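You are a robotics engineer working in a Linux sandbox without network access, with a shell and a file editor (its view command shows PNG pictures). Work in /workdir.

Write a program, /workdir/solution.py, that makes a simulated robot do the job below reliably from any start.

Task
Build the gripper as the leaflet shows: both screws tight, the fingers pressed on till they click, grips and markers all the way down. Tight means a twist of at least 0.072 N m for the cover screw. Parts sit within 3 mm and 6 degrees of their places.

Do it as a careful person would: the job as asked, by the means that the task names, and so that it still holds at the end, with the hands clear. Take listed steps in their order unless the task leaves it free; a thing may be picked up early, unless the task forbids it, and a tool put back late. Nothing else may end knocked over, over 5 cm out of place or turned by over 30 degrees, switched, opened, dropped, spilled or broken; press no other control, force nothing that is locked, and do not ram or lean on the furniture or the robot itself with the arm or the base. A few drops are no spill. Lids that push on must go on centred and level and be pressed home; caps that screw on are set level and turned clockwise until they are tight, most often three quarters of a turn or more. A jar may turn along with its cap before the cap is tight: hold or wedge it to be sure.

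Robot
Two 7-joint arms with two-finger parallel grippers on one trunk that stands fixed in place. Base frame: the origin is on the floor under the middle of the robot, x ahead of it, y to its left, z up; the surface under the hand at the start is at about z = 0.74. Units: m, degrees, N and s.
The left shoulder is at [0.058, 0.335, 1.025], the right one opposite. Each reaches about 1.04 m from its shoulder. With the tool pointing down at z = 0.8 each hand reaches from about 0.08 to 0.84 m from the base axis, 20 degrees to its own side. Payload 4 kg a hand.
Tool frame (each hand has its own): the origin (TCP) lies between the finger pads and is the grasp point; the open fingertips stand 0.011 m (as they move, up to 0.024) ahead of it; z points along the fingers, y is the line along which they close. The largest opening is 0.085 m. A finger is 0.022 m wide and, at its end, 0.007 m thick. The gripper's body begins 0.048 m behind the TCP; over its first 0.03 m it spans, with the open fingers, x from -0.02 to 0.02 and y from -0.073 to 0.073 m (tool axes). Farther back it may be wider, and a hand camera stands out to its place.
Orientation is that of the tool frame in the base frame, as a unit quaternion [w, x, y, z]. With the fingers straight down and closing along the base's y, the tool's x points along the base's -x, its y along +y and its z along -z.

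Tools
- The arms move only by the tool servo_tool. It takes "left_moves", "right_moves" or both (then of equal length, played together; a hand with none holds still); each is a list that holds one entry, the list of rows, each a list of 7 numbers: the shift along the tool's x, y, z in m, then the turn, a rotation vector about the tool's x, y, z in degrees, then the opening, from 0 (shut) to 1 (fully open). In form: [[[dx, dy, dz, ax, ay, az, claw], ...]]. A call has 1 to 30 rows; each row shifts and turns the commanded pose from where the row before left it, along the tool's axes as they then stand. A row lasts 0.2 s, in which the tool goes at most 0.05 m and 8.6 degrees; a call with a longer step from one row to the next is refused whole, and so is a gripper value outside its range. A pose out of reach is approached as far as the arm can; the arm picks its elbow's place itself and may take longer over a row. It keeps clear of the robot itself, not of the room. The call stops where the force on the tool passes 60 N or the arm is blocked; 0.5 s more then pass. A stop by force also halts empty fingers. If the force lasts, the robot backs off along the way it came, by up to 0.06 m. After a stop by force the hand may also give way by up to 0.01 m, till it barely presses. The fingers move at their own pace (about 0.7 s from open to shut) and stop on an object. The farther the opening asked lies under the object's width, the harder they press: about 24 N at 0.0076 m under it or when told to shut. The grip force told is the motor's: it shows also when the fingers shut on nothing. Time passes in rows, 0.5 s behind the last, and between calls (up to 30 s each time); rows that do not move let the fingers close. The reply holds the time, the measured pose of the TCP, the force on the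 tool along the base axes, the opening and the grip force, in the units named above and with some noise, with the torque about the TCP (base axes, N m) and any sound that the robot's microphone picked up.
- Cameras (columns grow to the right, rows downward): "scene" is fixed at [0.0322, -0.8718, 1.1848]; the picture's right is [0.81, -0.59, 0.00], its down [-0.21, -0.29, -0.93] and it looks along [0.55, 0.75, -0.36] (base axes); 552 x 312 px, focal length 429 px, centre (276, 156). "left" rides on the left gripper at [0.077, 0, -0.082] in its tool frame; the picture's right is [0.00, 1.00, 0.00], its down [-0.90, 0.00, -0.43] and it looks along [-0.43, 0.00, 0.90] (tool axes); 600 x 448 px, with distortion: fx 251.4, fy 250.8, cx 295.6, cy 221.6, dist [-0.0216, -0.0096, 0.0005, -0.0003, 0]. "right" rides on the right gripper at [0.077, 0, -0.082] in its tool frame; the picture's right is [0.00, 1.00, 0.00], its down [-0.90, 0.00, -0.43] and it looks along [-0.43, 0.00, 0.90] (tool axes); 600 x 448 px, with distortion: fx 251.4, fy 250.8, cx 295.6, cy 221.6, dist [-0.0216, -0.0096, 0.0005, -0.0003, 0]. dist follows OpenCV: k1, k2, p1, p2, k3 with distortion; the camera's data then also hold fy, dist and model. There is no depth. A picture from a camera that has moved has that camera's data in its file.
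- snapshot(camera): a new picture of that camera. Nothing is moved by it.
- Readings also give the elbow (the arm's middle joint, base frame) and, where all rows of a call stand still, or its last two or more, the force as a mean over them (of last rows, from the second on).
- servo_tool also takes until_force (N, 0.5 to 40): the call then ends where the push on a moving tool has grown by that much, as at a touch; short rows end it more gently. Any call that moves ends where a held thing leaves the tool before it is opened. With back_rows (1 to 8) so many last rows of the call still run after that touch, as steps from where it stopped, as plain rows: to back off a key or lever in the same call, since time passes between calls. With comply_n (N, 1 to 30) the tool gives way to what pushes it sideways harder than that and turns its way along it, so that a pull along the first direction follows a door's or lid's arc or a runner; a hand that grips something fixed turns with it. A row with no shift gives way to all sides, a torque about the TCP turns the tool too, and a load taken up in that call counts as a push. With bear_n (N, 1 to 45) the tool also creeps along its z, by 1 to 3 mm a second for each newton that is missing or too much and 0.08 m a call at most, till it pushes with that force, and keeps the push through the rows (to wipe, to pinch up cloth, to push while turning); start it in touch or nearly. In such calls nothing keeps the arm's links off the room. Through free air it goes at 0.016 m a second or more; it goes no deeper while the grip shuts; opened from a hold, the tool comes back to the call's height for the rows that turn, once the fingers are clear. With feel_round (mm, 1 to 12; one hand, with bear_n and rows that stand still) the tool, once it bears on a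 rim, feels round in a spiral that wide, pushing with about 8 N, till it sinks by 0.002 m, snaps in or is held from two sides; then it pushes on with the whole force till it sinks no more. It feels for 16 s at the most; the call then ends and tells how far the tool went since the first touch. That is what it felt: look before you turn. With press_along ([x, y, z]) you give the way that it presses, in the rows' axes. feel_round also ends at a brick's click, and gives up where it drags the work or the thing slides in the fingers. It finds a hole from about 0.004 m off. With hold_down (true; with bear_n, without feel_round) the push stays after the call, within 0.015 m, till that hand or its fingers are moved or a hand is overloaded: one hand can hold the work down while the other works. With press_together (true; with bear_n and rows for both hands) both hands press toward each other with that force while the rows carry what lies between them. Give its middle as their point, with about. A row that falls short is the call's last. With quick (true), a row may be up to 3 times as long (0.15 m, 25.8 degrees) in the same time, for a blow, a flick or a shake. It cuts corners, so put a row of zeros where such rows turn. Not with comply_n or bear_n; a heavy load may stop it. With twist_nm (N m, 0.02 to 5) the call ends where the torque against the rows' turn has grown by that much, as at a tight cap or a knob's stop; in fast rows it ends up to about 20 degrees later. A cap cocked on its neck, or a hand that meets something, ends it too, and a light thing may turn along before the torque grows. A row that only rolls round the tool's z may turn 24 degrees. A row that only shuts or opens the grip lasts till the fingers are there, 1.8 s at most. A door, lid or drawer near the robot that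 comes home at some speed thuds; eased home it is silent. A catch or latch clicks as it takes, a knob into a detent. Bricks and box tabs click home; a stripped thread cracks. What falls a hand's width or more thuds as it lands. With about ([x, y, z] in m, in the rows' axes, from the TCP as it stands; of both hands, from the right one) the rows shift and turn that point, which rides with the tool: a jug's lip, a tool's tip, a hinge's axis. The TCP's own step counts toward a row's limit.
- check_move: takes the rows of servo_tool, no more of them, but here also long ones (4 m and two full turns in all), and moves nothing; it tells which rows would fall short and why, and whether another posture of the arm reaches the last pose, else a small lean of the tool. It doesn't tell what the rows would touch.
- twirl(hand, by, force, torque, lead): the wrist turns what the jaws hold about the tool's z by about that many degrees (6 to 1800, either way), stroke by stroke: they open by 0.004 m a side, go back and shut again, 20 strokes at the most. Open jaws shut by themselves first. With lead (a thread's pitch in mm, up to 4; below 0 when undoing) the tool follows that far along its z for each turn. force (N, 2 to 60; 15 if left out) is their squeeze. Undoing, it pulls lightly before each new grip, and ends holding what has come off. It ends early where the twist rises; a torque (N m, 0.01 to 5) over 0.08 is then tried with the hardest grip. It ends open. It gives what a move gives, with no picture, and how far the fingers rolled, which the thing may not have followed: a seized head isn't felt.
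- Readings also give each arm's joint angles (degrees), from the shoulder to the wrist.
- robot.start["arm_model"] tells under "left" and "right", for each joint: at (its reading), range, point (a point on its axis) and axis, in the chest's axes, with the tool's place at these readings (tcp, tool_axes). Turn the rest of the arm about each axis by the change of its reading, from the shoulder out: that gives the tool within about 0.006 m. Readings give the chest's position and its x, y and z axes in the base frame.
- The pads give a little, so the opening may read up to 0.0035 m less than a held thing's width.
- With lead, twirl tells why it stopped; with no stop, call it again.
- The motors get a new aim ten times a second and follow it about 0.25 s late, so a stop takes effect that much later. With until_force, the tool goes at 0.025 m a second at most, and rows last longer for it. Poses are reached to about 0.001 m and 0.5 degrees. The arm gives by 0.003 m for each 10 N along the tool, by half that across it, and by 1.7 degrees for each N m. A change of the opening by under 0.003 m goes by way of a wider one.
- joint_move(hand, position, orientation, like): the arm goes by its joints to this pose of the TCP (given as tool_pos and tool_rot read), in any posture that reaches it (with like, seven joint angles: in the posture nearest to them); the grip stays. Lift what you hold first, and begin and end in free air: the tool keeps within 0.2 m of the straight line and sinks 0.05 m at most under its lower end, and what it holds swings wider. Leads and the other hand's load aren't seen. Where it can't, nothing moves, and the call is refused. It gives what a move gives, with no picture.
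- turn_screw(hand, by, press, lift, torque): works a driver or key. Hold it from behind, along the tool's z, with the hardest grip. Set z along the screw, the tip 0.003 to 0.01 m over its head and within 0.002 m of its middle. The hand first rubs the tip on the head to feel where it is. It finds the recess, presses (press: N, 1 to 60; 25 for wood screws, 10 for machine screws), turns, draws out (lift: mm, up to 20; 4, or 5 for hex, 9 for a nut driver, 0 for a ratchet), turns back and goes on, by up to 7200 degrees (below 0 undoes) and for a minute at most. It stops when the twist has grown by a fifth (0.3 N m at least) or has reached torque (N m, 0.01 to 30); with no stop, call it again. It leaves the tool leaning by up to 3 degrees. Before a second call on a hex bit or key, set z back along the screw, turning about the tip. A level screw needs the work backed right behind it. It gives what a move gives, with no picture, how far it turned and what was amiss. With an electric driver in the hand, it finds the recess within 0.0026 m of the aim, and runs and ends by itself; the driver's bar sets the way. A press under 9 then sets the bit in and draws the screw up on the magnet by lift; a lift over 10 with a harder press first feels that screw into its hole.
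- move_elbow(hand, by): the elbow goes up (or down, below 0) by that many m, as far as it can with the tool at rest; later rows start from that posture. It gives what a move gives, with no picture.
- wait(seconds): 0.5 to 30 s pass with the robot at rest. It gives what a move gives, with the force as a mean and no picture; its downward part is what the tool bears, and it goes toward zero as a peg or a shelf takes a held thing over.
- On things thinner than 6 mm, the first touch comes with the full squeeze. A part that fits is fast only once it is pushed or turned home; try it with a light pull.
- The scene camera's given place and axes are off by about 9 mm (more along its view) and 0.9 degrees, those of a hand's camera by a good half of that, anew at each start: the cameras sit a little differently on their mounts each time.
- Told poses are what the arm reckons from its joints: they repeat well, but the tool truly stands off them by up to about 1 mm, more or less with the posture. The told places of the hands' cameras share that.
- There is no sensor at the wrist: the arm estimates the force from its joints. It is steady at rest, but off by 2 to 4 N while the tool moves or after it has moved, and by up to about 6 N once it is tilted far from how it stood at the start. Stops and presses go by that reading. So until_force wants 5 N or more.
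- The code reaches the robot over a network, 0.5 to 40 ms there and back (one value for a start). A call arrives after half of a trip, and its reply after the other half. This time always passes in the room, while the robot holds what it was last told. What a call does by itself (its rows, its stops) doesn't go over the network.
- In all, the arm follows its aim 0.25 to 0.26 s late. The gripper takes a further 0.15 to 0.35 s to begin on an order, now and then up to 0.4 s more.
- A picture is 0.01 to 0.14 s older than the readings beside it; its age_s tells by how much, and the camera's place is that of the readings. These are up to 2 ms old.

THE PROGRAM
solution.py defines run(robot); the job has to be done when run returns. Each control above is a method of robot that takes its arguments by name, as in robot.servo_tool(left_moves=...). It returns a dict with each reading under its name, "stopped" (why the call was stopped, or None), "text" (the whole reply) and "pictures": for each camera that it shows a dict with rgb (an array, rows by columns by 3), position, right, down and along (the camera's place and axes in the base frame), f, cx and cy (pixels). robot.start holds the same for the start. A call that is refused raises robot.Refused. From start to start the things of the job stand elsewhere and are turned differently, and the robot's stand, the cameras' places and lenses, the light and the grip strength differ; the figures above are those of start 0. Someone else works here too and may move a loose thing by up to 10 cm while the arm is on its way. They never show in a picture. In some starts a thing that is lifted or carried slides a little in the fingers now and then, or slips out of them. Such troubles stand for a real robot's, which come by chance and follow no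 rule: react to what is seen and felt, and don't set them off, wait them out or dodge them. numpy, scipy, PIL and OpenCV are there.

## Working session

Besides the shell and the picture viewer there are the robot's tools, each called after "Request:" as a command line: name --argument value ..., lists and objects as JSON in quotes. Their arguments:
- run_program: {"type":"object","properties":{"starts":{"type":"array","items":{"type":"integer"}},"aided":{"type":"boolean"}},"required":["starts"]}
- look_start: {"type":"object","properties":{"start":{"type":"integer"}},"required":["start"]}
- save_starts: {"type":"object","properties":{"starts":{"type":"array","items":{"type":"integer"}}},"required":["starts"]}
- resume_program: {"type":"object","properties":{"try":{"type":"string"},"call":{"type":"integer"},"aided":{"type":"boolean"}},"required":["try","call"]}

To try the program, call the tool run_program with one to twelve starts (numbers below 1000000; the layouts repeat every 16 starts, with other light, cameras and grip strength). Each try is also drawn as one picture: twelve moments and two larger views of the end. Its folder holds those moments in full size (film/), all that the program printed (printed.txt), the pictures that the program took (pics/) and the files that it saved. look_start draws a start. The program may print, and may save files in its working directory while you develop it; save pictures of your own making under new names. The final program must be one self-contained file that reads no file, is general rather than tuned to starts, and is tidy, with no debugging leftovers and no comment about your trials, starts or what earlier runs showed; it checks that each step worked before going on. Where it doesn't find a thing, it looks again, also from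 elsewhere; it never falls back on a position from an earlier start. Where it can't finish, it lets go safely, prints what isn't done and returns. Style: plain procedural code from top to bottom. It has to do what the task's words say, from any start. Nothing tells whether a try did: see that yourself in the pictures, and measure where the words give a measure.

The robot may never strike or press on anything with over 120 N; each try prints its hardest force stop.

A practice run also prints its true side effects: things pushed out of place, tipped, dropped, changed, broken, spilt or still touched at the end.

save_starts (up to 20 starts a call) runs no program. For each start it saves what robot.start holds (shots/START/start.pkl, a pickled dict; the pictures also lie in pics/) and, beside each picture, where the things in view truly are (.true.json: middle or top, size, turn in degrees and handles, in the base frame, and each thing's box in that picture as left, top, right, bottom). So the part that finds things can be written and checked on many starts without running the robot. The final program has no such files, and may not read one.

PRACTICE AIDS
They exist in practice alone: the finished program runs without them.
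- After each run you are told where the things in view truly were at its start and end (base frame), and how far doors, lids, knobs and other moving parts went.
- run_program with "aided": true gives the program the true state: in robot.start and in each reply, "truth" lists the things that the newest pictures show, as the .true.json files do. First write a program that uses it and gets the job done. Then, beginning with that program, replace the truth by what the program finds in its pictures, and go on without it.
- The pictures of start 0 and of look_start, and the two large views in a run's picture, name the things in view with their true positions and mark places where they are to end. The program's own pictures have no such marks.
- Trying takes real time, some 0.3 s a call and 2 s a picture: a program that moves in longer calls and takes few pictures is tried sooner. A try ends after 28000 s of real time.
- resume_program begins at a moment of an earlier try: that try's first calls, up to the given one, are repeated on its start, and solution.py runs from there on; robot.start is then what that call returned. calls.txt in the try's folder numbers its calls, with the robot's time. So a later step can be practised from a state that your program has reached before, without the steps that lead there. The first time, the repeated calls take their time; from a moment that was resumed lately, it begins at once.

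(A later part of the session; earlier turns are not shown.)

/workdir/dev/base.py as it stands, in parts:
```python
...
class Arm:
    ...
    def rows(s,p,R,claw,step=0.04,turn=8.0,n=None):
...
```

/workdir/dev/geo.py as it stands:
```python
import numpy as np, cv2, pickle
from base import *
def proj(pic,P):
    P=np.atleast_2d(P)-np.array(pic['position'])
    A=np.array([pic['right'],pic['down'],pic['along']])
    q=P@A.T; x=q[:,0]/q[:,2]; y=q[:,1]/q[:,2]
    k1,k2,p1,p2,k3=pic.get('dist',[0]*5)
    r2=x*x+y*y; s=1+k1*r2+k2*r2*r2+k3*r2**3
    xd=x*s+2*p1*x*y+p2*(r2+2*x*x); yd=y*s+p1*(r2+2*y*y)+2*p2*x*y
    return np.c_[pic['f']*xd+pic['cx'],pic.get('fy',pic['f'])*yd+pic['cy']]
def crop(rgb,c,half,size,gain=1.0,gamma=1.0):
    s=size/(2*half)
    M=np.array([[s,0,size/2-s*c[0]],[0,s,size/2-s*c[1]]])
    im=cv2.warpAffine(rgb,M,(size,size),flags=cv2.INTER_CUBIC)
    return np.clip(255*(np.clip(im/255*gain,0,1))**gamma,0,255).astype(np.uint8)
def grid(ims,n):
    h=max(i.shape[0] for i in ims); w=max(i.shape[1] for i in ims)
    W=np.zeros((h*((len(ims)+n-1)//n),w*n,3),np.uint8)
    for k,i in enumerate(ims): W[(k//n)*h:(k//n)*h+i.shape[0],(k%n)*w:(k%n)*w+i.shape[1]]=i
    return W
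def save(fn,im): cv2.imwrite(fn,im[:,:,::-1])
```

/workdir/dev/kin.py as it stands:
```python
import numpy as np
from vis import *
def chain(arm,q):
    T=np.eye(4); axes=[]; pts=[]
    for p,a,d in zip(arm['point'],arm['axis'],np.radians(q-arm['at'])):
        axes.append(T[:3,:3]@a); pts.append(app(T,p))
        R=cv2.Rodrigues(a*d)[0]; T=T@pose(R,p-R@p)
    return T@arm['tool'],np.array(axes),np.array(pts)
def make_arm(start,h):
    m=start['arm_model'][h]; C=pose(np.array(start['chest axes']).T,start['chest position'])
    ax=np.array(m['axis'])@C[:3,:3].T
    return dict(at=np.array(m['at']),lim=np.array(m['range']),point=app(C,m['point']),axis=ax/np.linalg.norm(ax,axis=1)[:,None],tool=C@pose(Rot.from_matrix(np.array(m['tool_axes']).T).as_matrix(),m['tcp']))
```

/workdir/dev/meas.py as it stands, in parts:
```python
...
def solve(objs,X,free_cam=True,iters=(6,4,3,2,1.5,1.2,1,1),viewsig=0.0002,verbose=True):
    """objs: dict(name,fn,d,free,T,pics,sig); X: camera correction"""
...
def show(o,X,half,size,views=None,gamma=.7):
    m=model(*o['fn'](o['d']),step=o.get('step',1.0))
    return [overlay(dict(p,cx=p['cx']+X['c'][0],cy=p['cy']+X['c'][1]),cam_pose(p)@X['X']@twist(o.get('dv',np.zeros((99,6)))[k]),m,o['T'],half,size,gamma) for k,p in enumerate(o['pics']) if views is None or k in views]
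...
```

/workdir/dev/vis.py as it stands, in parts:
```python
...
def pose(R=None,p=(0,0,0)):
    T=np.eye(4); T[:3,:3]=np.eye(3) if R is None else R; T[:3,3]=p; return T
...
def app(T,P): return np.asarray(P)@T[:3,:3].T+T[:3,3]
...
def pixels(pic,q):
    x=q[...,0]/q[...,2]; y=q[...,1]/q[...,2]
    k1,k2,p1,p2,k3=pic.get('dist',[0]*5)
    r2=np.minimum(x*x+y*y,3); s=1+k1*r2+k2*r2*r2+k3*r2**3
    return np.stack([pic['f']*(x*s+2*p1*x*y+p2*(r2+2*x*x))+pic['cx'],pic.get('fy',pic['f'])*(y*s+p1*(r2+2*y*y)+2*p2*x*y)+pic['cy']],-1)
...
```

```bash
cd /workdir; head -34 runs/006*/printed.txt | cut -c1-700
```

```text
go 4.6 [ 0.3 -1.2  0.5] [0. 0. 0.] [17.5, 44.9, -36.8, 75.8, 27.1, 68.0, 123.7] [3.7, -0.1, -1.6] []
go 8.3 [-0.2 -0.   0.2] [-0.08 -0.08 -0.  ] [28.7, 40.7, -14.9, 76.4, 10.8, 64.3, 45.2] [3.3, -0.4, 0.0] []
go 11.3 [ 0.1 -0.2  0.1] [ 0.  0. -0.] [40.8, 39.6, 7.3, 76.9, -5.2, 63.8, -32.9] [0.4, 1.4, -2.5] []
go 14.3 [-0.2 -0.3 -0.9] [ 0.08 -0.08 -0.  ] [53.5, 41.6, 30.7, 78.0, -21.8, 66.1, -110.4] [3.8, -1.3, -2.4] []
go 17.0 [ 0.2 -0.2 -0.9] [ 0.4  -0.08  0.08] [8.8, 41.0, 29.8, 78.9, -21.4, 65.7, -66.1] [-1.2, -1.0, -3.5] []
go 21.3 [ 0.5 -0.5 -0.6] [0. 0. 0.] [-11.7, 39.4, -7.3, 77.8, 5.2, 63.1, 63.7] [1.8, 0.6, -1.2] []
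go 24.6 [ 1.4 -0.4 -0.5] [-0.2  -0.11 -0.25] [46.0, 40.1, -9.9, 76.7, 7.3, 63.9, 2.8] [-0.3, -2.5, 0.9] []
go 28.1 [ 1.3 -0.1 -0.1] [ 0.11 -0.11  0.11] [31.3, 45.4, -38.8, 76.2, 28.7, 68.1, 107.8] [0.1, -2.1, -1.2] []
go 29.4 [ 0.5 -0.4  0. ] [0.23 0.11 0.  ] [16.2, 45.8, -39.5, 75.7, 29.1, 68.5, 122.5] [-0.5, 0.3, -1.2] []
still 30.3 [ 0.5 -0.4  0.1] [ 0.    0.   -0.11] [16.4, 45.8, -39.3, 75.7, 29.2, 68.6, 122.2] [2.1, -0.1, -0.6] []
still 31.2 [ 0.5 -0.4  0. ] [ 0.    0.   -0.11] [16.4, 45.8, -39.3, 75.7, 29.2, 68.6, 122.2] [1.8, 0.1, -0.5] []
still 32.1 [ 0.5 -0.4  0. ] [ 0.    0.   -0.11] [16.4, 45.8, -39.3, 75.7, 29.2, 68.6, 122.2] [0.9, -0.4, -1.1] []
(0, 0, -0.02) 33.0 [ 0.9 -0.6 -0.9] [ 0.    0.   -0.11] [16.6, 47.1, -38.7, 77.2, 30.1, 66.0, 121.5] [0.4, 0.2, -0.9] []
(0, 0, -0.005) 33.7 [ 1.  -0.4 -0.3] [ 0.    0.   -0.11] [16.6, 47.4, -38.5, 77.5, 30.3, 65.4, 121.3] [1.3, 0.5, -2.5] []
(0, 0, -0.005) 34.4 [ 1.3 -0.1 -0.2] [ 0.    0.   -0.11] [16.7, 47.8, -38.3, 77.8, 30.5, 64.8, 121.1] [-0.1, -1.9, -2.2] []
(0.0003, 0, 0) 35.1 [ 0.9 -0.1  0. ] [ 0.    0.   -0.11] [16.7, 47.8, -38.3, 77.8, 30.5, 64.8, 121.1] [-0.5, -2.2, -2.0] []
(0.0003, 0, 0) 35.8 [ 0.7 -0.1  0.1] [ 0.    0.   -0.11] [16.7, 47.8, -38.3, 77.8, 30.5, 64.8, 121.1] [-0.5, -1.9, -2.3] []
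(-0.0003, 0, 0) 36.5 [ 0.9 -0.1  0. ] [ 0.    0.   -0.11] [16.7, 47.8, -38.3, 77.8, 30.5, 64.8, 121.1] [-0.3, -1.3, -2.8] []
(0, 0.0003, 0) 37.2 [ 1.  -0.4  0. ] [ 0.    0.   -0.11] [16.7, 47.8, -38.3, 77.8, 30.5, 64.8, 121.1] [0.0, -1.1, -3.4] []
(0, -0.0003, 0) 37.9 [ 1.  -0.1  0. ] [ 0.    0.   -0.11] [16.7, 47.8, -38.3, 77.8, 30.5, 64.8, 121.1] [0.1, -0.7, -3.7] []
(0, -0.0003, 0) 38.6 [1.  0.2 0. ] [ 0.    0.   -0.11] [16.7, 47.8, -38.3, 77.8, 30.5, 64.8, 121.1] [0.5, -0.2, -3.4] []
(0, 0, 0.01) 39.4 [ 1.  -0.7 -0.1] [ 0.    0.   -0.11] [16.5, 47.1, -38.7, 77.2, 30.1, 66.0, 121.6] [-0.7, -0.4, -2.3] []
(0, 0, -0.01) 40.1 [ 1.  -0.3 -0.3] [ 0.    0.   -0.11] [16.7, 47.8, -38.3, 77.9, 30.5, 64.8, 121.2] [-1.0, -0.6, 2.3] []
elbow 41.8 [ 1.2 -0.4 -0.1] [ 0.    0.   -0.11] [30.3, 42.4, -11.3, 78.5, 8.8, 59.9, 136.8] [3.3, 0.2, -1.9] ['right hand out of reach, approached as far as the arm can: row 1']
go 43.9 [ 0.1 -0.7  0.3] [0.23 0.11 0.  ] [-6.7, 39.9, -17.0, 78.4, 11.8, 63.5, 168.2] [1.1, -0.5, -0.8] []
{'stopped': None, 'text': 'every row is in reach', 'every row is in reach': '', 'truth': [{'name': 'gripper housing', 'centre': [0.379, -0.022, 0.764], 'size': [0.142, 0.058, 0.053], 'yaw': 112.0, 'tilt': 0, 'foot_top_z': [0.738, 0.791]}, {'name': 'servo', 'centre': [0.588, 0.139, 0.762], 'size': [0.04, 0.022, 0.044], 'yaw': -103.0, 'tilt': 0, 'foot_top_z': [0.74, 0.784]}, {'name': 'pinion', 'centre': [0.499, -0.485, 0.745], 'size': [0.024, 0.024, 0.01], 'yaw': -69.0, 'tilt': 0, 'foot_top_z': [0.74, 0.75]}, {'name': 'jaw rack', 'centre': [0.777, 0.074, 0.757], 'size': [0.072, 0.026, 0.034], 'yaw': -170.0, 'tilt': 0, 'foot_top_z': [0.74, 0.774]}, {'name': 'jaw rack', 'centre': [0.662, -0.314,
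{'stopped': None, 'text': 'every row is in reach', 'every row is in reach': '', 'truth': [{'name': 'gripper housing', 'centre': [0.379, -0.022, 0.764], 'size': [0.142, 0.058, 0.053], 'yaw': 112.0, 'tilt': 0, 'foot_top_z': [0.738, 0.791]}, {'name': 'servo', 'centre': [0.588, 0.139, 0.762], 'size': [0.04, 0.022, 0.044], 'yaw': -103.0, 'tilt': 0, 'foot_top_z': [0.74, 0.784]}, {'name': 'pinion', 'centre': [0.499, -0.485, 0.745], 'size': [0.024, 0.024, 0.01], 'yaw': -69.0, 'tilt': 0, 'foot_top_z': [0.74, 0.75]}, {'name': 'jaw rack', 'centre': [0.777, 0.074, 0.757], 'size': [0.072, 0.026, 0.034], 'yaw': -170.0, 'tilt': 0, 'foot_top_z': [0.74, 0.774]}, {'name': 'jaw rack', 'centre': [0.662, -0.314,
joint 55.9 [-0.1 -0.2 -0.7] [0.02 0.11 0.08] [37.0, 36.9, 0.7, 72.1, -0.5, 71.0, -56.2] [1.8, -1.0, -2.8] []
t: 55.9
left_tool_pos: [0.3496, 0.5001, 1.0502]
left_tool_rot: [0.0, 0.0, 1.0, 0.0]
left_contact_force: [-0.5, -0.8, 0.6]
left_ft_torque: [0.25, -0.5, 0.22]
left_gripper_width: 0.0853
```

```bash
cd /workdir
cat > dev/k1.py <<'EOF'
from meas import *
from kin import *
log,st=pickle.load(open('runs/006_start0/log.pkl','rb'))
arm=make_arm(st,'right')
def track(q,T1,n=15):
    T0=chain(arm,q)[0]; rv=Rot.from_matrix(T1[:3,:3]@T0[:3,:3].T).as_rotvec()
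    for k in list(range(1,n+1))+[n]:
        Tg=pose(Rot.from_rotvec(rv*k/n).as_matrix()@T0[:3,:3],T0[:3,3]+(T1[:3,3]-T0[:3,3])*k/n)
        T,ax,pts=chain(arm,q)
        J=np.r_[np.cross(ax,T[:3,3]-pts).T,ax.T]
        e=np.r_[Tg[:3,3]-T[:3,3],Rot.from_matrix(Tg[:3,:3]@T[:3,:3].T).as_rotvec()]
        q=q+np.degrees(J.T@np.linalg.solve(J@J.T+1e-5*np.eye(6),e))
    return q
q=arm['at']
for p,R,qq in log[:9]:
    q=track(q,pose(R,p)); print(q.round(1),np.array(qq),(chain(arm,np.array(qq))[0][:3,3]-p).round(4))
o=pickle.load(open('runs/005_start0/parts.pkl','rb'))
save('v/a.png',grid([crop(o[i][2]['rgb'],c,60,600,gamma=.5)[::-1,::-1] for i,c in ((0,(190,310)),(8,(290,300)),(12,(290,300)))],3))
EOF
python3 dev/k1.py
```

```text
[ 17.7  44.9 -36.6  75.8  27.   67.9 123.7] [ 17.5  44.9 -36.8  75.8  27.1  68.  123.7] [ 0.0002 -0.0007  0.0009]
[ 28.8  40.6 -14.4  76.4  10.3  64.3  45.6] [ 28.7  40.7 -14.9  76.4  10.8  64.3  45.2] [-0.0009  0.0008 -0.0003]
[ 41.4  39.5   8.3  77.   -5.9  63.9 -32.4] [ 40.8  39.6   7.3  76.9  -5.2  63.8 -32.9] [ 0.0003  0.0005 -0.0004]
[  53.6   41.7   30.9   77.6  -21.8   66.6 -110.5] [  53.5   41.6   30.7   78.   -21.8   66.1 -110.4] [-0.0001 -0.0005 -0.0013]
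[  9.7  41.1  31.2  79.  -21.9  66.  -65.9] [  8.8  41.   29.8  78.9 -21.4  65.7 -66.1] [ 0.0006  0.0004 -0.0015]
[-11.3  39.2  -6.7  77.9   4.7  63.2  64. ] [-11.7  39.4  -7.3  77.8   5.2  63.1  63.7] [ 0.0008 -0.0006 -0.0009]
[46.7 39.8 -8.7 76.9  6.2 63.7  3.8] [46.  40.1 -9.9 76.7  7.3 63.9  2.8] [ 0.0015 -0.0004 -0.0005]
[ 31.6  45.2 -38.4  76.2  28.4  68.2 107.9] [ 31.3  45.4 -38.8  76.2  28.7  68.1 107.8] [ 0.0009  0.0001 -0.0005]
[ 16.6  45.6 -39.   75.7  28.9  68.5 122.4] [ 16.2  45.8 -39.5  75.7  29.1  68.5 122.5] [ 0.0009 -0.0001 -0.0001]
```

View /workdir/v/a.png

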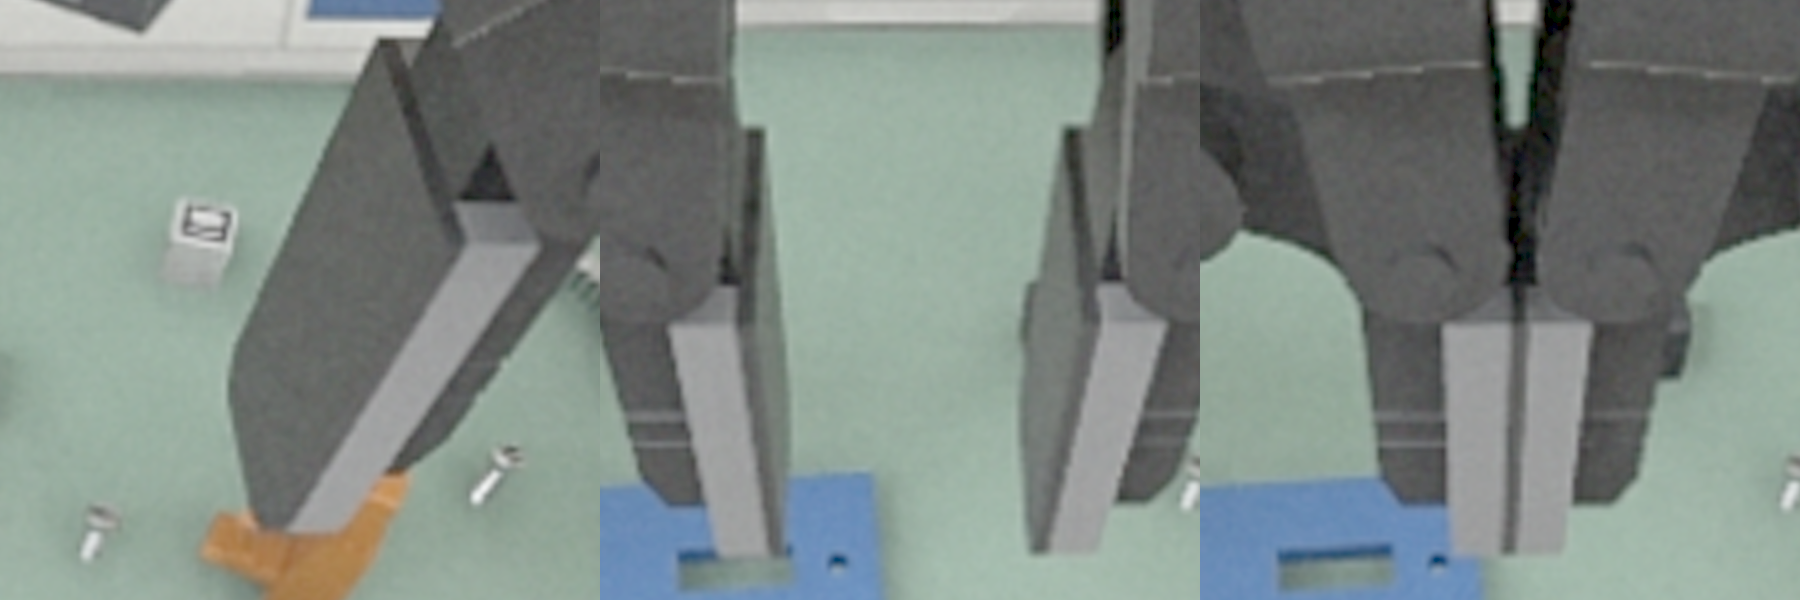

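```bash
cd /workdir; mkdir -p src; cat > src/a_geom.py <<'EOF'
"""Builds the data gripper of the leaflet, guided by the two hand cameras."""
import cv2
import numpy as np
from scipy.spatial.transform import Rotation

MM = 0.001
HANDS = ("left", "right")
FULL_WIDTH = 0.0853
UP = np.array([0.0, 0.0, 1.0])
world = {}


class Trouble(Exception):
    """A step did not work; the caller may try it again."""


# ---------------------------------------------------------------- poses

def pose(rot=None, at=(0, 0, 0)):
    T = np.eye(4)
    T[:3, :3] = np.eye(3) if rot is None else rot
    T[:3, 3] = at
    return T


def shift(x=0.0, y=0.0, z=0.0):
    return pose(None, (x, y, z))


def turn(axis, degrees):
    return twist(np.r_[0, 0, 0, np.eye(3)["xyz".index(axis)] * np.radians(degrees)])


def twist(d):
    return pose(cv2.Rodrigues(np.asarray(d[3:], float))[0], d[:3])


def untwist(T):
    return np.r_[T[:3, 3], Rotation.from_matrix(T[:3, :3]).as_rotvec()]


def inv(T):
    return pose(T[:3, :3].T, -T[:3, :3].T @ T[:3, 3])


def moved(T, points):
    return np.asarray(points) @ T[:3, :3].T + T[:3, 3]


def angle(A, B):
    """Degrees between the orientations of two poses."""
    return np.degrees(np.arccos(np.clip((np.sum(A[:3, :3] * B[:3, :3]) - 1) / 2, -1, 1)))


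def lean(A, B=np.eye(4)):
    """Degrees between the z axes of two poses."""
    return np.degrees(np.arccos(np.clip(A[:3, 2] @ B[:3, 2], -1, 1)))


def heading(T):
    return np.degrees(np.arctan2(T[1, 0], T[0, 0]))


def norm(v):
    return np.linalg.norm(v, axis=-1)


def unit(v):
    return v / (norm(v)[..., None] + 1e-12)


DOWN = turn("y", 180)


def tool_down(at, yaw=0.0, tilt=0.0):
    """Fingers down at a point. At yaw 0 the camera is on the robot's side; tilt points the fingers away from it."""
    return shift(*at) @ turn("z", yaw) @ turn("y", -tilt) @ DOWN

EOF
cat > dev/lib0.py <<'EOF'
import sys; sys.path.insert(0,'/workdir/src')
from a_geom import *
def act(control,**args):
    reply=getattr(world['robot'],control)(**args); world['reading']=reply; return reply
def tool(hand):
    r=world['reading']; w,x,y,z=r[hand+'_tool_rot']
    return pose(Rotation.from_quat([x,y,z,w]).as_matrix(),r[hand+'_tool_pos'])
def joints(hand): return np.array(world['reading'][hand+'_joint angles'],float)
def width(hand): return world['reading'][hand+'_gripper_width']
def forward(hand,q):
    arm=world['arm'][hand]; T=np.eye(4); axes=[]; points=[]
    for p,a,d in zip(arm['point'],arm['axis'],np.radians(q-arm['at'])):
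        axes.append(T[:3,:3]@a); points.append(T[:3,:3]@p+T[:3,3])
        R=cv2.Rodrigues(a*d)[0]; T=T@pose(R,p-R@p)
    return T@arm['tool'],np.array(axes),np.array(points)
def between(A,B,step,degrees):
    d=untwist(inv(A)@B); n=int(max(1,np.ceil(norm(d[:3])/step),np.ceil(np.degrees(norm(d[3:]))/degrees)))
    return [A@twist(d*k/n) for k in range(1,n+1)]
def follow(hand,q,path):
    lim=world['arm'][hand]['range']; margin=99
    for goal in path+path[-1:]:
        T,axes,points=forward(hand,q)
        J=np.r_[np.cross(axes,T[:3,3]-points).T,axes.T]
        e=np.r_[goal[:3,3]-T[:3,3],cv2.Rodrigues(goal[:3,:3]@T[:3,:3].T)[0].ravel()]
        q=q+np.degrees(J.T@np.linalg.solve(J@J.T+1e-4*np.eye(6),e))
        margin=min(margin,(q-lim[:,0]).min(),(lim[:,1]-q).min())
    return q,(margin if norm(e[:3])<0.004 else -99)
def play(hand,path,claw=None,still=0,**kw):
    if claw is not None: world['claw'][hand]=claw
    claw=world['claw'][hand]; rows=[]; A=tool(hand)
    for B in path:
        d=untwist(inv(A)@B); rows.append([*map(float,d[:3]),*map(float,np.degrees(d[3:])),float(claw)]); A=B
    rows+=[[0,0,0,0,0,0,float(claw)]]*still
    for k in range(0,len(rows),30):
        r=act('servo_tool',**{hand+'_moves':[rows[k:k+30]]},**kw)
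        if r['stopped'] or 'out of reach' in r['text']:
            print('STOP',r['stopped'],[l for l in r['text'].split('\n') if 'reach' in l]); break
    return r
def move(hand,goal,claw=None,step=.04,**kw): return play(hand,between(tool(hand),goal,step,8),claw,**kw)
def swing(A,B,extra):
    spin=np.degrees(untwist(B@inv(A))[5]); spin+=extra
    rest=untwist(inv(A)@shift(*A[:3,3])@turn('z',-spin)@shift(*-B[:3,3])@B)*[0,0,0,1,1,1]
    n=int(max(1,np.ceil(norm(B[:3,3]-A[:3,3])/.045),np.ceil((abs(spin)+np.degrees(norm(rest)))/8.4)))
    return [pose((turn('z',spin*k/n)@A@twist(rest*k/n))[:3,:3],A[:3,3]+(B[:3,3]-A[:3,3])*k/n) for k in range(1,n+1)]
def travel(hand,goal,z,claw=None,still=0):
    A=tool(hand); A1=A.copy(); A1[2,3]=max(z,A[2,3]) if A[2,3]<z else A[2,3]; B=goal.copy(); B[2,3]=max(z,goal[2,3])
    best=None
    for extra in (0,360,-360):
        path=(between(A,A1,.04,8) if A1[2,3]>A[2,3] else [])+swing(A1,B,extra)+(between(B,goal,.04,8) if B[2,3]>goal[2,3] else [])
        q,m=follow(hand,joints(hand),path)
        if m>5 and (best is None or len(path)<len(best)): best=path
    if best is None: raise Trouble('no path')
    return play(hand,best,claw,still)
def cam_pose(pic):
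    return pose(Rotation.from_matrix(np.array([pic['right'],pic['down'],pic['along']]).T).as_matrix(),pic['position'])
def setup(robot):
    st=robot.start; world.update(robot=robot,reading=st,arm={},told_mount={},claw={h:1.0 for h in HANDS})
    C=pose(np.array(st['chest axes']).T,st['chest position'])
    for h in HANDS:
        m=st['arm_model'][h]
        world['arm'][h]=dict(at=np.array(m['at']),range=np.array(m['range']),point=moved(C,m['point']),axis=unit(np.array(m['axis'])@C[:3,:3].T),tool=C@pose(Rotation.from_matrix(np.array(m['tool_axes']).T).as_matrix(),m['tcp']))
        if h in st['pictures']: world['told_mount'][h]=inv(world['arm'][h]['tool'])@cam_pose(st['pictures'][h])
def look(hand):
    pic=world['robot'].snapshot(camera=hand)['pictures'][hand]
    pic['hand']=hand; pic['width']=width(hand); pic['read']=tool(hand); return pic
EOF
cat > solution.py <<'EOF'
import sys,os,json,time,pickle
sys.path.insert(0,'/workdir/dev')
from lib0 import *
def run(robot):
    setup(robot); h='right'
    travel('left',tool_down((.3,.5,1.05),-60),1.0)
    # precision test
    for at,yaw in [((.5,0,.86),0),((.45,.05,.86),-100),((.55,-.1,.86),-200)]:
        G=tool_down(at,yaw); travel(h,shift(z=.02)@G,.9)
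        move(h,G); print('first',(untwist(inv(G)@tool(h))*[1e3,1e3,1e3,57,57,57]).round(2))
        for k in range(4):
            play(h,[shift(.0015,.0025,.006)@G,shift(z=.004)@G,G]); print('  wig',(untwist(inv(G)@tool(h))*[1e3,1e3,1e3,57,57,57]).round(2))
        for k in range(2):
            play(h,[shift(z=-.003)@tool(h)]); print('  down',(untwist(inv(G)@tool(h))*[1e3,1e3,1e3,57,57,57]).round(2))
        G=shift(z=-.006)@G
        for k in range(4):
            play(h,[G]); print('  int',(untwist(inv(G)@tool(h))*[1e3,1e3,1e3,57,57,57]).round(2))
    things=json.load(open('/workdir/shots/0/pics/000_right.true.json'))['things']
    out=[]
    for t in [things[i] for i in (1,8,13,10,9,4,2)]:
        c=np.array(t['centre'])
        az=np.degrees(np.arctan2(c[1]+.335,c[0]-.058))
        for yaw,tilt in [(az+50,30),(az-10,35),(az-70,30),(az-160,10)]:
            z=max(t['foot_top_z'][1]+0.02,0.812)
            G=tool_down((c[0],c[1],z),yaw,tilt); G[:2,3]-=unit(G[:2,2])*(0.03 if tilt>20 else 0.01)
            try: travel(h,G,.86,still=1)
            except Trouble: print('skip',t['name'],yaw); continue
            out.append((t['name'],look(h)))
    pickle.dump(out,open('parts.pkl','wb'))
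EOF
```

```text
(no output)
```

Request:
run_program --starts '[0]' --aided true

```text
start 0: the program ran to its end; ended at 146 s after 83 calls; force stops 0; side effects: none; picture: runs/007_start0/film.png
truly, at the start (base frame, m): gripper housing middle [0.379, -0.022, 0.764], turned 112.0 degrees; servo middle [0.588, 0.139, 0.762], turned -103.0 degrees; pinion middle [0.499, -0.485, 0.745], turned -69.0 degrees; jaw rack middle [0.777, 0.074, 0.757], turned -170.0 degrees; jaw rack middle [0.662, -0.314, 0.757], turned 35.0 degrees; slotted cover middle [0.545, 0.012, 0.744], turned -86.0 degrees; finger grip middle [0.391, 0.106, 0.75], turned -43.0 degrees; finger marker middle [0.421, -0.133, 0.747], turned -39.0 degrees; finger grip middle [0.626, -0.11, 0.752], turned 95.0 degrees; finger marker middle [0.683, -0.191, 0.749], turned -16.0 degrees; cover screw middle [0.592, -0.263, 0.75], turned -119.0 degrees; cover screw middle [0.572, -0.146, 0.75], turned 37.0 degrees; gripper finger middle [0.725, 0.247, 0.765], turned -105.0 degrees; gripper finger middle [0.563, -0.194, 0.767], turned -118.0 degrees; leaflet middle [0.867, -0.183, 0.873], turned -90.0 degrees; cross screwdriver middle [0.641, -0.448, 0.755], turned 177.0 degrees
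truly, at the end (base frame, m): gripper housing middle [0.379, -0.022, 0.764], turned 112.0 degrees; servo middle [0.588, 0.139, 0.762], turned -103.0 degrees; pinion middle [0.499, -0.485, 0.745], turned -69.0 degrees; jaw rack middle [0.777, 0.074, 0.757], turned -170.0 degrees; jaw rack middle [0.662, -0.314, 0.757], turned 35.0 degrees; slotted cover middle [0.545, 0.012, 0.744], turned -86.0 degrees; finger grip middle [0.391, 0.106, 0.75], turned -43.0 degrees; finger marker middle [0.421, -0.133, 0.747], turned -39.0 degrees; finger grip middle [0.626, -0.11, 0.752], turned 95.0 degrees; finger marker middle [0.683, -0.191, 0.749], turned -16.0 degrees; cover screw middle [0.592, -0.263, 0.75], turned -119.0 degrees; cover screw middle [0.572, -0.146, 0.75], turned 37.0 degrees; gripper finger middle [0.725, 0.247, 0.765], turned -105.0 degrees; gripper finger middle [0.563, -0.194, 0.767], turned -118.0 degrees; cross screwdriver middle [0.641, -0.448, 0.755], turned 177.0 degrees; rover battery middle [0.509, -0.68, 0.753], turned -90.0 degrees
first [0.3 0.7 0.3 0.  0.  0. ]
  wig [-0.1 -0.2  0.1  0.   0.   0. ]
  wig [ 0.2  0.4 -0.5  0.   0.   0. ]
  wig [-0.3 -0.3 -0.1  0.   0.   0. ]
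  wig [ 0.  -0.2  0.7  0.   0.   0. ]
  down [ 0.1 -0.2  3.2  0.   0.   0. ]
  down [ 0.3 -0.3  6.3  0.   0.   0. ]
  int [-0.1  0.2  0.3  0.   0.   0. ]
  int [-0.2  0.  -0.1  0.   0.   0. ]
  int [-0.2  0.  -0.1  0.   0.   0. ]
  int [-0.1  0.  -0.1  0.   0.   0. ]
first [ 0.26 -0.25  0.5  -0.2  -0.47  0.14]
  wig [-0.34  0.36 -0.4   0.03  0.32 -0.34]
  wig [-0.3   0.05  0.2   0.31 -0.19  0.14]
  wig [ 0.31  0.05 -0.6   0.1   0.23  0.14]
  wig [ 0.    0.    0.5  -0.39  0.12 -0.5 ]
  down [-0.16  0.23  4.1  -0.41 -0.05 -0.43]
  down [-0.38  0.17  6.5  -0.41 -0.05 -0.43]
  int [ 0.01 -0.51  0.3   0.31 -0.19  0.14]
  int [1.02 0.02 0.2  0.1  0.23 0.14]
  int [-0.28  0.15 -0.1  -0.41 -0.05  0.14]
  int [-0.28  0.15 -0.1   0.31 -0.19 -0.34]
first [-0.82  0.09 -0.4  -0.22  0.04  0.04]
  wig [0.51 0.24 0.7  0.24 0.07 0.04]
  wig [-0.64 -0.3  -0.5  -0.24 -0.07  0.04]
  wig [0.5  0.78 0.4  0.13 0.09 0.04]
  wig [ 0.15 -0.16 -0.3   0.13  0.09  0.04]
  down [-0.21 -0.56  3.1   0.13  0.09  0.04]
  down [ 0.01 -0.85  5.6   0.13  0.09  0.04]
  int [-0.35 -0.09 -0.5  -0.22  0.04  0.04]
  int [-0.15  0.16  0.9  -0.24 -0.07  0.04]
  int [ 0.93  0.51  0.    0.22 -0.04 -0.55]
  int [-0.5   0.08 -0.1   0.24  0.07  0.04]
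skip servo -28.192472612932015
skip servo -118.19247261293202
skip finger grip -138.39015623588998
skip finger marker 2.974529456226799
skip finger marker -57.0254705437732
skip jaw rack -158.00873030514683
skip pinion -28.78502051259542
```

```bash
cd /workdir; cat > solution.py <<'EOF'
import sys,os,json,time,pickle
sys.path.insert(0,'/workdir/dev')
from lib0 import *
def run(robot):
    setup(robot); h='right'
    travel('left',tool_down((.3,.5,1.05),-60),1.0)
    def rel(*ds,still=0):
        R=G[:3,:3]; act('servo_tool',right_moves=[[[*map(float,R.T@np.array(d)),0,0,0,1] for d in ds]+[[0,0,0,0,0,0,1]]*still])
    def err(tag):
        e=np.r_[(tool(h)[:3,3]-G[:3,3])*1e3,np.degrees(untwist(tool(h)@inv(G))[3:])]; print(tag,' '.join('%5.2f'%v for v in e),joints(h)); return e[:3]/1e3
    for at,yaw in [((.55,-.1,.86),-200)]:
        G=tool_down(at,yaw); travel(h,shift(z=.02)@G,.9)
        move(h,G); err('first')
        for k in range(2): act('wait',seconds=.5); err('wait')
        for k in range(3): rel((.0015,.0025,.006),(-.0015,-.0025,-.002),(0,0,-.004)); err('wig')
        act('wait',seconds=.5); e=err('wait')
        for k in range(5): rel(-e); e=err('posint')
        act('wait',seconds=.5); e=err('wait')
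        for k in range(3):
            rel((0,0,-.002)); G=shift(z=-.002)@G; e=err('down')
        for k in range(4): rel(-e); e=err('posint')
        G=shift(.001,-.001)@G; e=err('new')
        for k in range(4): rel(-e); e=err('posint')
        for k in range(4): play(h,[G]); e=err('fullint')
        act('wait',seconds=.5); e=err('wait')
        for k in range(3): play(h,[G],still=3); e=err('fullint still')
EOF
```

```text
(no output)
```

Request:
run_program --starts '[0]' --aided true

```text
start 0: the program ran to its end; ended at 41 s after 35 calls; force stops 0; side effects: none; picture: runs/008_start0/film.png
truly, at the start (base frame, m): gripper housing middle [0.379, -0.022, 0.764], turned 112.0 degrees; servo middle [0.588, 0.139, 0.762], turned -103.0 degrees; pinion middle [0.499, -0.485, 0.745], turned -69.0 degrees; jaw rack middle [0.777, 0.074, 0.757], turned -170.0 degrees; jaw rack middle [0.662, -0.314, 0.757], turned 35.0 degrees; slotted cover middle [0.545, 0.012, 0.744], turned -86.0 degrees; finger grip middle [0.391, 0.106, 0.75], turned -43.0 degrees; finger marker middle [0.421, -0.133, 0.747], turned -39.0 degrees; finger grip middle [0.626, -0.11, 0.752], turned 95.0 degrees; finger marker middle [0.683, -0.191, 0.749], turned -16.0 degrees; cover screw middle [0.592, -0.263, 0.75], turned -119.0 degrees; cover screw middle [0.572, -0.146, 0.75], turned 37.0 degrees; gripper finger middle [0.725, 0.247, 0.765], turned -105.0 degrees; gripper finger middle [0.563, -0.194, 0.767], turned -118.0 degrees; leaflet middle [0.867, -0.183, 0.873], turned -90.0 degrees; cross screwdriver middle [0.641, -0.448, 0.755], turned 177.0 degrees
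truly, at the end (base frame, m): gripper housing middle [0.379, -0.022, 0.764], turned 112.0 degrees; servo middle [0.588, 0.139, 0.762], turned -103.0 degrees; pinion middle [0.499, -0.485, 0.745], turned -69.0 degrees; jaw rack middle [0.777, 0.074, 0.757], turned -170.0 degrees; jaw rack middle [0.662, -0.314, 0.757], turned 35.0 degrees; slotted cover middle [0.545, 0.012, 0.744], turned -86.0 degrees; finger grip middle [0.391, 0.106, 0.75], turned -43.0 degrees; finger marker middle [0.421, -0.133, 0.747], turned -39.0 degrees; finger grip middle [0.626, -0.11, 0.752], turned 95.0 degrees; finger marker middle [0.683, -0.191, 0.749], turned -16.0 degrees; cover screw middle [0.592, -0.263, 0.75], turned -119.0 degrees; cover screw middle [0.572, -0.146, 0.75], turned 37.0 degrees; gripper finger middle [0.725, 0.247, 0.765], turned -105.0 degrees; gripper finger middle [0.563, -0.194, 0.767], turned -118.0 degrees; leaflet middle [0.867, -0.183, 0.873], turned -90.0 degrees; cross screwdriver middle [0.641, -0.448, 0.755], turned 177.0 degrees
 -0.32 -0.15 [ 29.8  41.2   8.1  82.3  -6.1  56.7 -40.5]
wig  0.00 -0.10 -0.30 -0.17 -0.32 -0.15 [ 29.8  41.2   8.1  82.2  -6.1  56.8 -40.5]
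wait  0.20  0.10  0.20 -0.17 -0.32 -0.04 [ 29.9  41.2   8.1  82.2  -6.1  56.8 -40.5]
posint  0.20  0.10  0.10 -0.17 -0.32 -0.04 [ 29.9  41.2   8.1  82.2  -6.1  56.8 -40.5]
posint  0.30 -0.10 -0.80 -0.17 -0.32 -0.04 [ 29.8  41.2   8.1  82.3  -6.1  56.7 -40.5]
posint  0.00  0.10  0.00 -0.17 -0.32 -0.04 [ 29.9  41.2   8.1  82.2  -6.1  56.8 -40.5]
posint  0.00  0.10 -0.10 -0.17 -0.32 -0.04 [ 29.9  41.2   8.1  82.2  -6.1  56.8 -40.5]
posint  0.00  0.00 -0.10 -0.17 -0.32 -0.04 [ 29.9  41.2   8.1  82.2  -6.1  56.8 -40.5]
wait  0.00  0.10 -0.10 -0.17 -0.32 -0.04 [ 29.9  41.2   8.1  82.2  -6.1  56.8 -40.5]
down -0.50  0.20  0.30 -0.29 -0.30 -0.04 [ 29.9  41.3   8.1  82.4  -6.1  56.6 -40.5]
down -0.20  0.00  0.10 -0.15 -0.21 -0.04 [ 29.9  41.4   8.1  82.5  -6.1  56.3 -40.4]
down -0.20  0.00  0.10 -0.17 -0.32 -0.04 [ 29.8  41.6   8.1  82.6  -6.1  56.  -40.4]
posint -0.30  0.00  0.30 -0.17 -0.32 -0.04 [ 29.8  41.6   8.1  82.7  -6.1  56.  -40.4]
posint -0.30  0.00  0.30 -0.17 -0.32 -0.04 [ 29.8  41.6   8.1  82.7  -6.1  56.  -40.4]
posint -0.30  0.00  0.20 -0.17 -0.32 -0.04 [ 29.8  41.6   8.1  82.7  -6.1  56.  -40.4]
posint  0.60 -0.80 -0.90 -0.17 -0.32 -0.04 [ 29.7  41.7   8.1  82.6  -6.1  55.9 -40.3]
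new -0.40  0.20 -0.90 -0.17 -0.32 -0.04 [ 29.7  41.7   8.1  82.6  -6.1  55.9 -40.3]
posint  0.20  1.20  0.10 -0.17 -0.32 -0.04 [ 29.8  41.7   8.1  82.3  -6.1  56.1 -40.4]
posint  0.10 -0.70  0.00 -0.17 -0.32 -0.04 [ 29.6  41.6   8.1  82.6  -6.1  56.  -40.2]
posint -0.90  0.20 -0.20 -0.17 -0.32 -0.04 [ 29.7  41.6   8.1  82.7  -6.1  55.9 -40.3]
posint  0.50  0.10  0.00 -0.15 -0.21 -0.15 [ 29.7  41.7   8.1  82.4  -6.1  56.1 -40.3]
fullint  0.40  0.40  0.20  0.13  0.09  0.55 [ 29.2  41.9   7.7  82.   -6.3  56.6 -39.5]
fullint -0.20 -0.60  0.60 -0.04 -0.23 -0.51 [ 29.6  41.6   8.1  82.4  -6.3  56.2 -40.5]
fullint  0.00 -0.70  0.10 -0.04 -0.23 -0.04 [ 29.5  41.7   8.   82.3  -6.2  56.3 -40.1]
fullint  0.30  1.00 -0.50 -0.15  0.49 -0.04 [ 29.4  42.2   7.9  81.4  -6.3  57.3 -40.1]
wait -0.10  0.70 -0.90 -0.24  0.62 -0.04 [ 29.4  42.3   7.9  81.4  -6.3  57.3 -40.1]
fullint still -0.10  0.30  0.50  0.34 -0.06  0.30 [ 29.3  41.6   7.7  82.5  -6.4  56.1 -39.6]
fullint still  0.40 -0.50 -0.40 -0.15 -0.21 -0.04 [ 29.6  41.8   8.1  82.3  -6.1  56.2 -40.3]
fullint still -0.30  0.10  0.50 -0.15 -0.21 -0.04 [ 29.7  41.7   8.1  82.4  -6.1  56.3 -40.4]
```

```bash
cd /workdir; head -7 runs/008*/printed.txt; cat > dev/m2.py <<'EOF'
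from meas import *
X,O=pickle.load(open('dev/m1.pkl','rb'))
for k in ('servo','grip','finger','screw','marker','rack','pinion'): O[k]['pics']=O[k]['pics'][:6]
for n,p in pickle.load(open('runs/007_start0/parts.pkl','rb')): O[n.split()[-1]]['pics'].append(p)
def cen(o,flip=0):
    V=np.concatenate(o['fn'](o['d'])[0]); c=(V.min(0)+V.max(0))/2; c[2]=0
    o['T']=o['T']@pose(rz(flip))@pose(None,-c)
cen(O['rack']); cen(O['finger'])
ims=[]
for k in ('rack','finger'):
    o=O[k]; o['step']=.7
    solve([o],X,free_cam=False,iters=(3,2,2,1.5),viewsig=3e-5)
    n=len(o['pics'])
    for v in range(n-3,n):
        ims+=show(o,X,75 if k=='rack' else 60,500,(v,),.8)
    for v in range(n-3,n):
        pic=o['pics'][v]; M=inv(cam_pose(pic)@X['X'])@o['T']; m=o['m']; uv=pixels(pic,app(M,m['P']))
        ims.append(crop(pic['rgb'],(uv.min(0)+uv.max(0))/2,75 if k=='rack' else 60,500,gamma=.8)[::-1,::-1])
save('v/a.png',grid(ims[:3]+ims[6:9],3)); save('v/b.png',grid(ims[3:6]+ims[9:],3))
pickle.dump((X,O),open('dev/m2.pkl','wb'))
EOF
python3 dev/m2.py
```

```text
first  0.50 -0.10 -0.10 -0.17 -0.32 -0.04 [ 29.8  41.2   8.2  82.1  -6.1  56.9 -40.4]
wait  0.50 -0.10 -0.10 -0.17 -0.32 -0.04 [ 29.9  41.2   8.2  82.2  -6.1  56.8 -40.4]
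wait  0.40 -0.10 -0.20 -0.17 -0.32 -0.04 [ 29.9  41.2   8.2  82.2  -6.1  56.8 -40.4]
wig  0.00  0.30 -0.80 -0.17 -0.32 -0.15 [ 29.9  41.2   8.1  82.2  -6.1  56.8 -40.5]
wig  0.00 -0.10 -1.10 -0.17 -0.32 -0.15 [ 29.8  41.2   8.1  82.3  -6.1  56.7 -40.5]
wig  0.00 -0.10 -0.30 -0.17 -0.32 -0.15 [ 29.8  41.2   8.1  82.2  -6.1  56.8 -40.5]
wait  0.20  0.10  0.20 -0.17 -0.32 -0.04 [ 29.9  41.2   8.1  82.2  -6.1  56.8 -40.5]
cam [ 3.32  1.93 -7.29] [0.24 0.04 0.18] [-0.37 -0.82] res [0.57]
rack [ 636.3 -325.8  740.2] [-0.2 -0.1 34.7] {}
cam [ 3.32  1.93 -7.29] [0.24 0.04 0.18] [-0.37 -0.82] res [0.3]
finger [ 557.9 -203.8  739.2] [ 1.000e-01 -8.000e-01 -1.176e+02] {}
```

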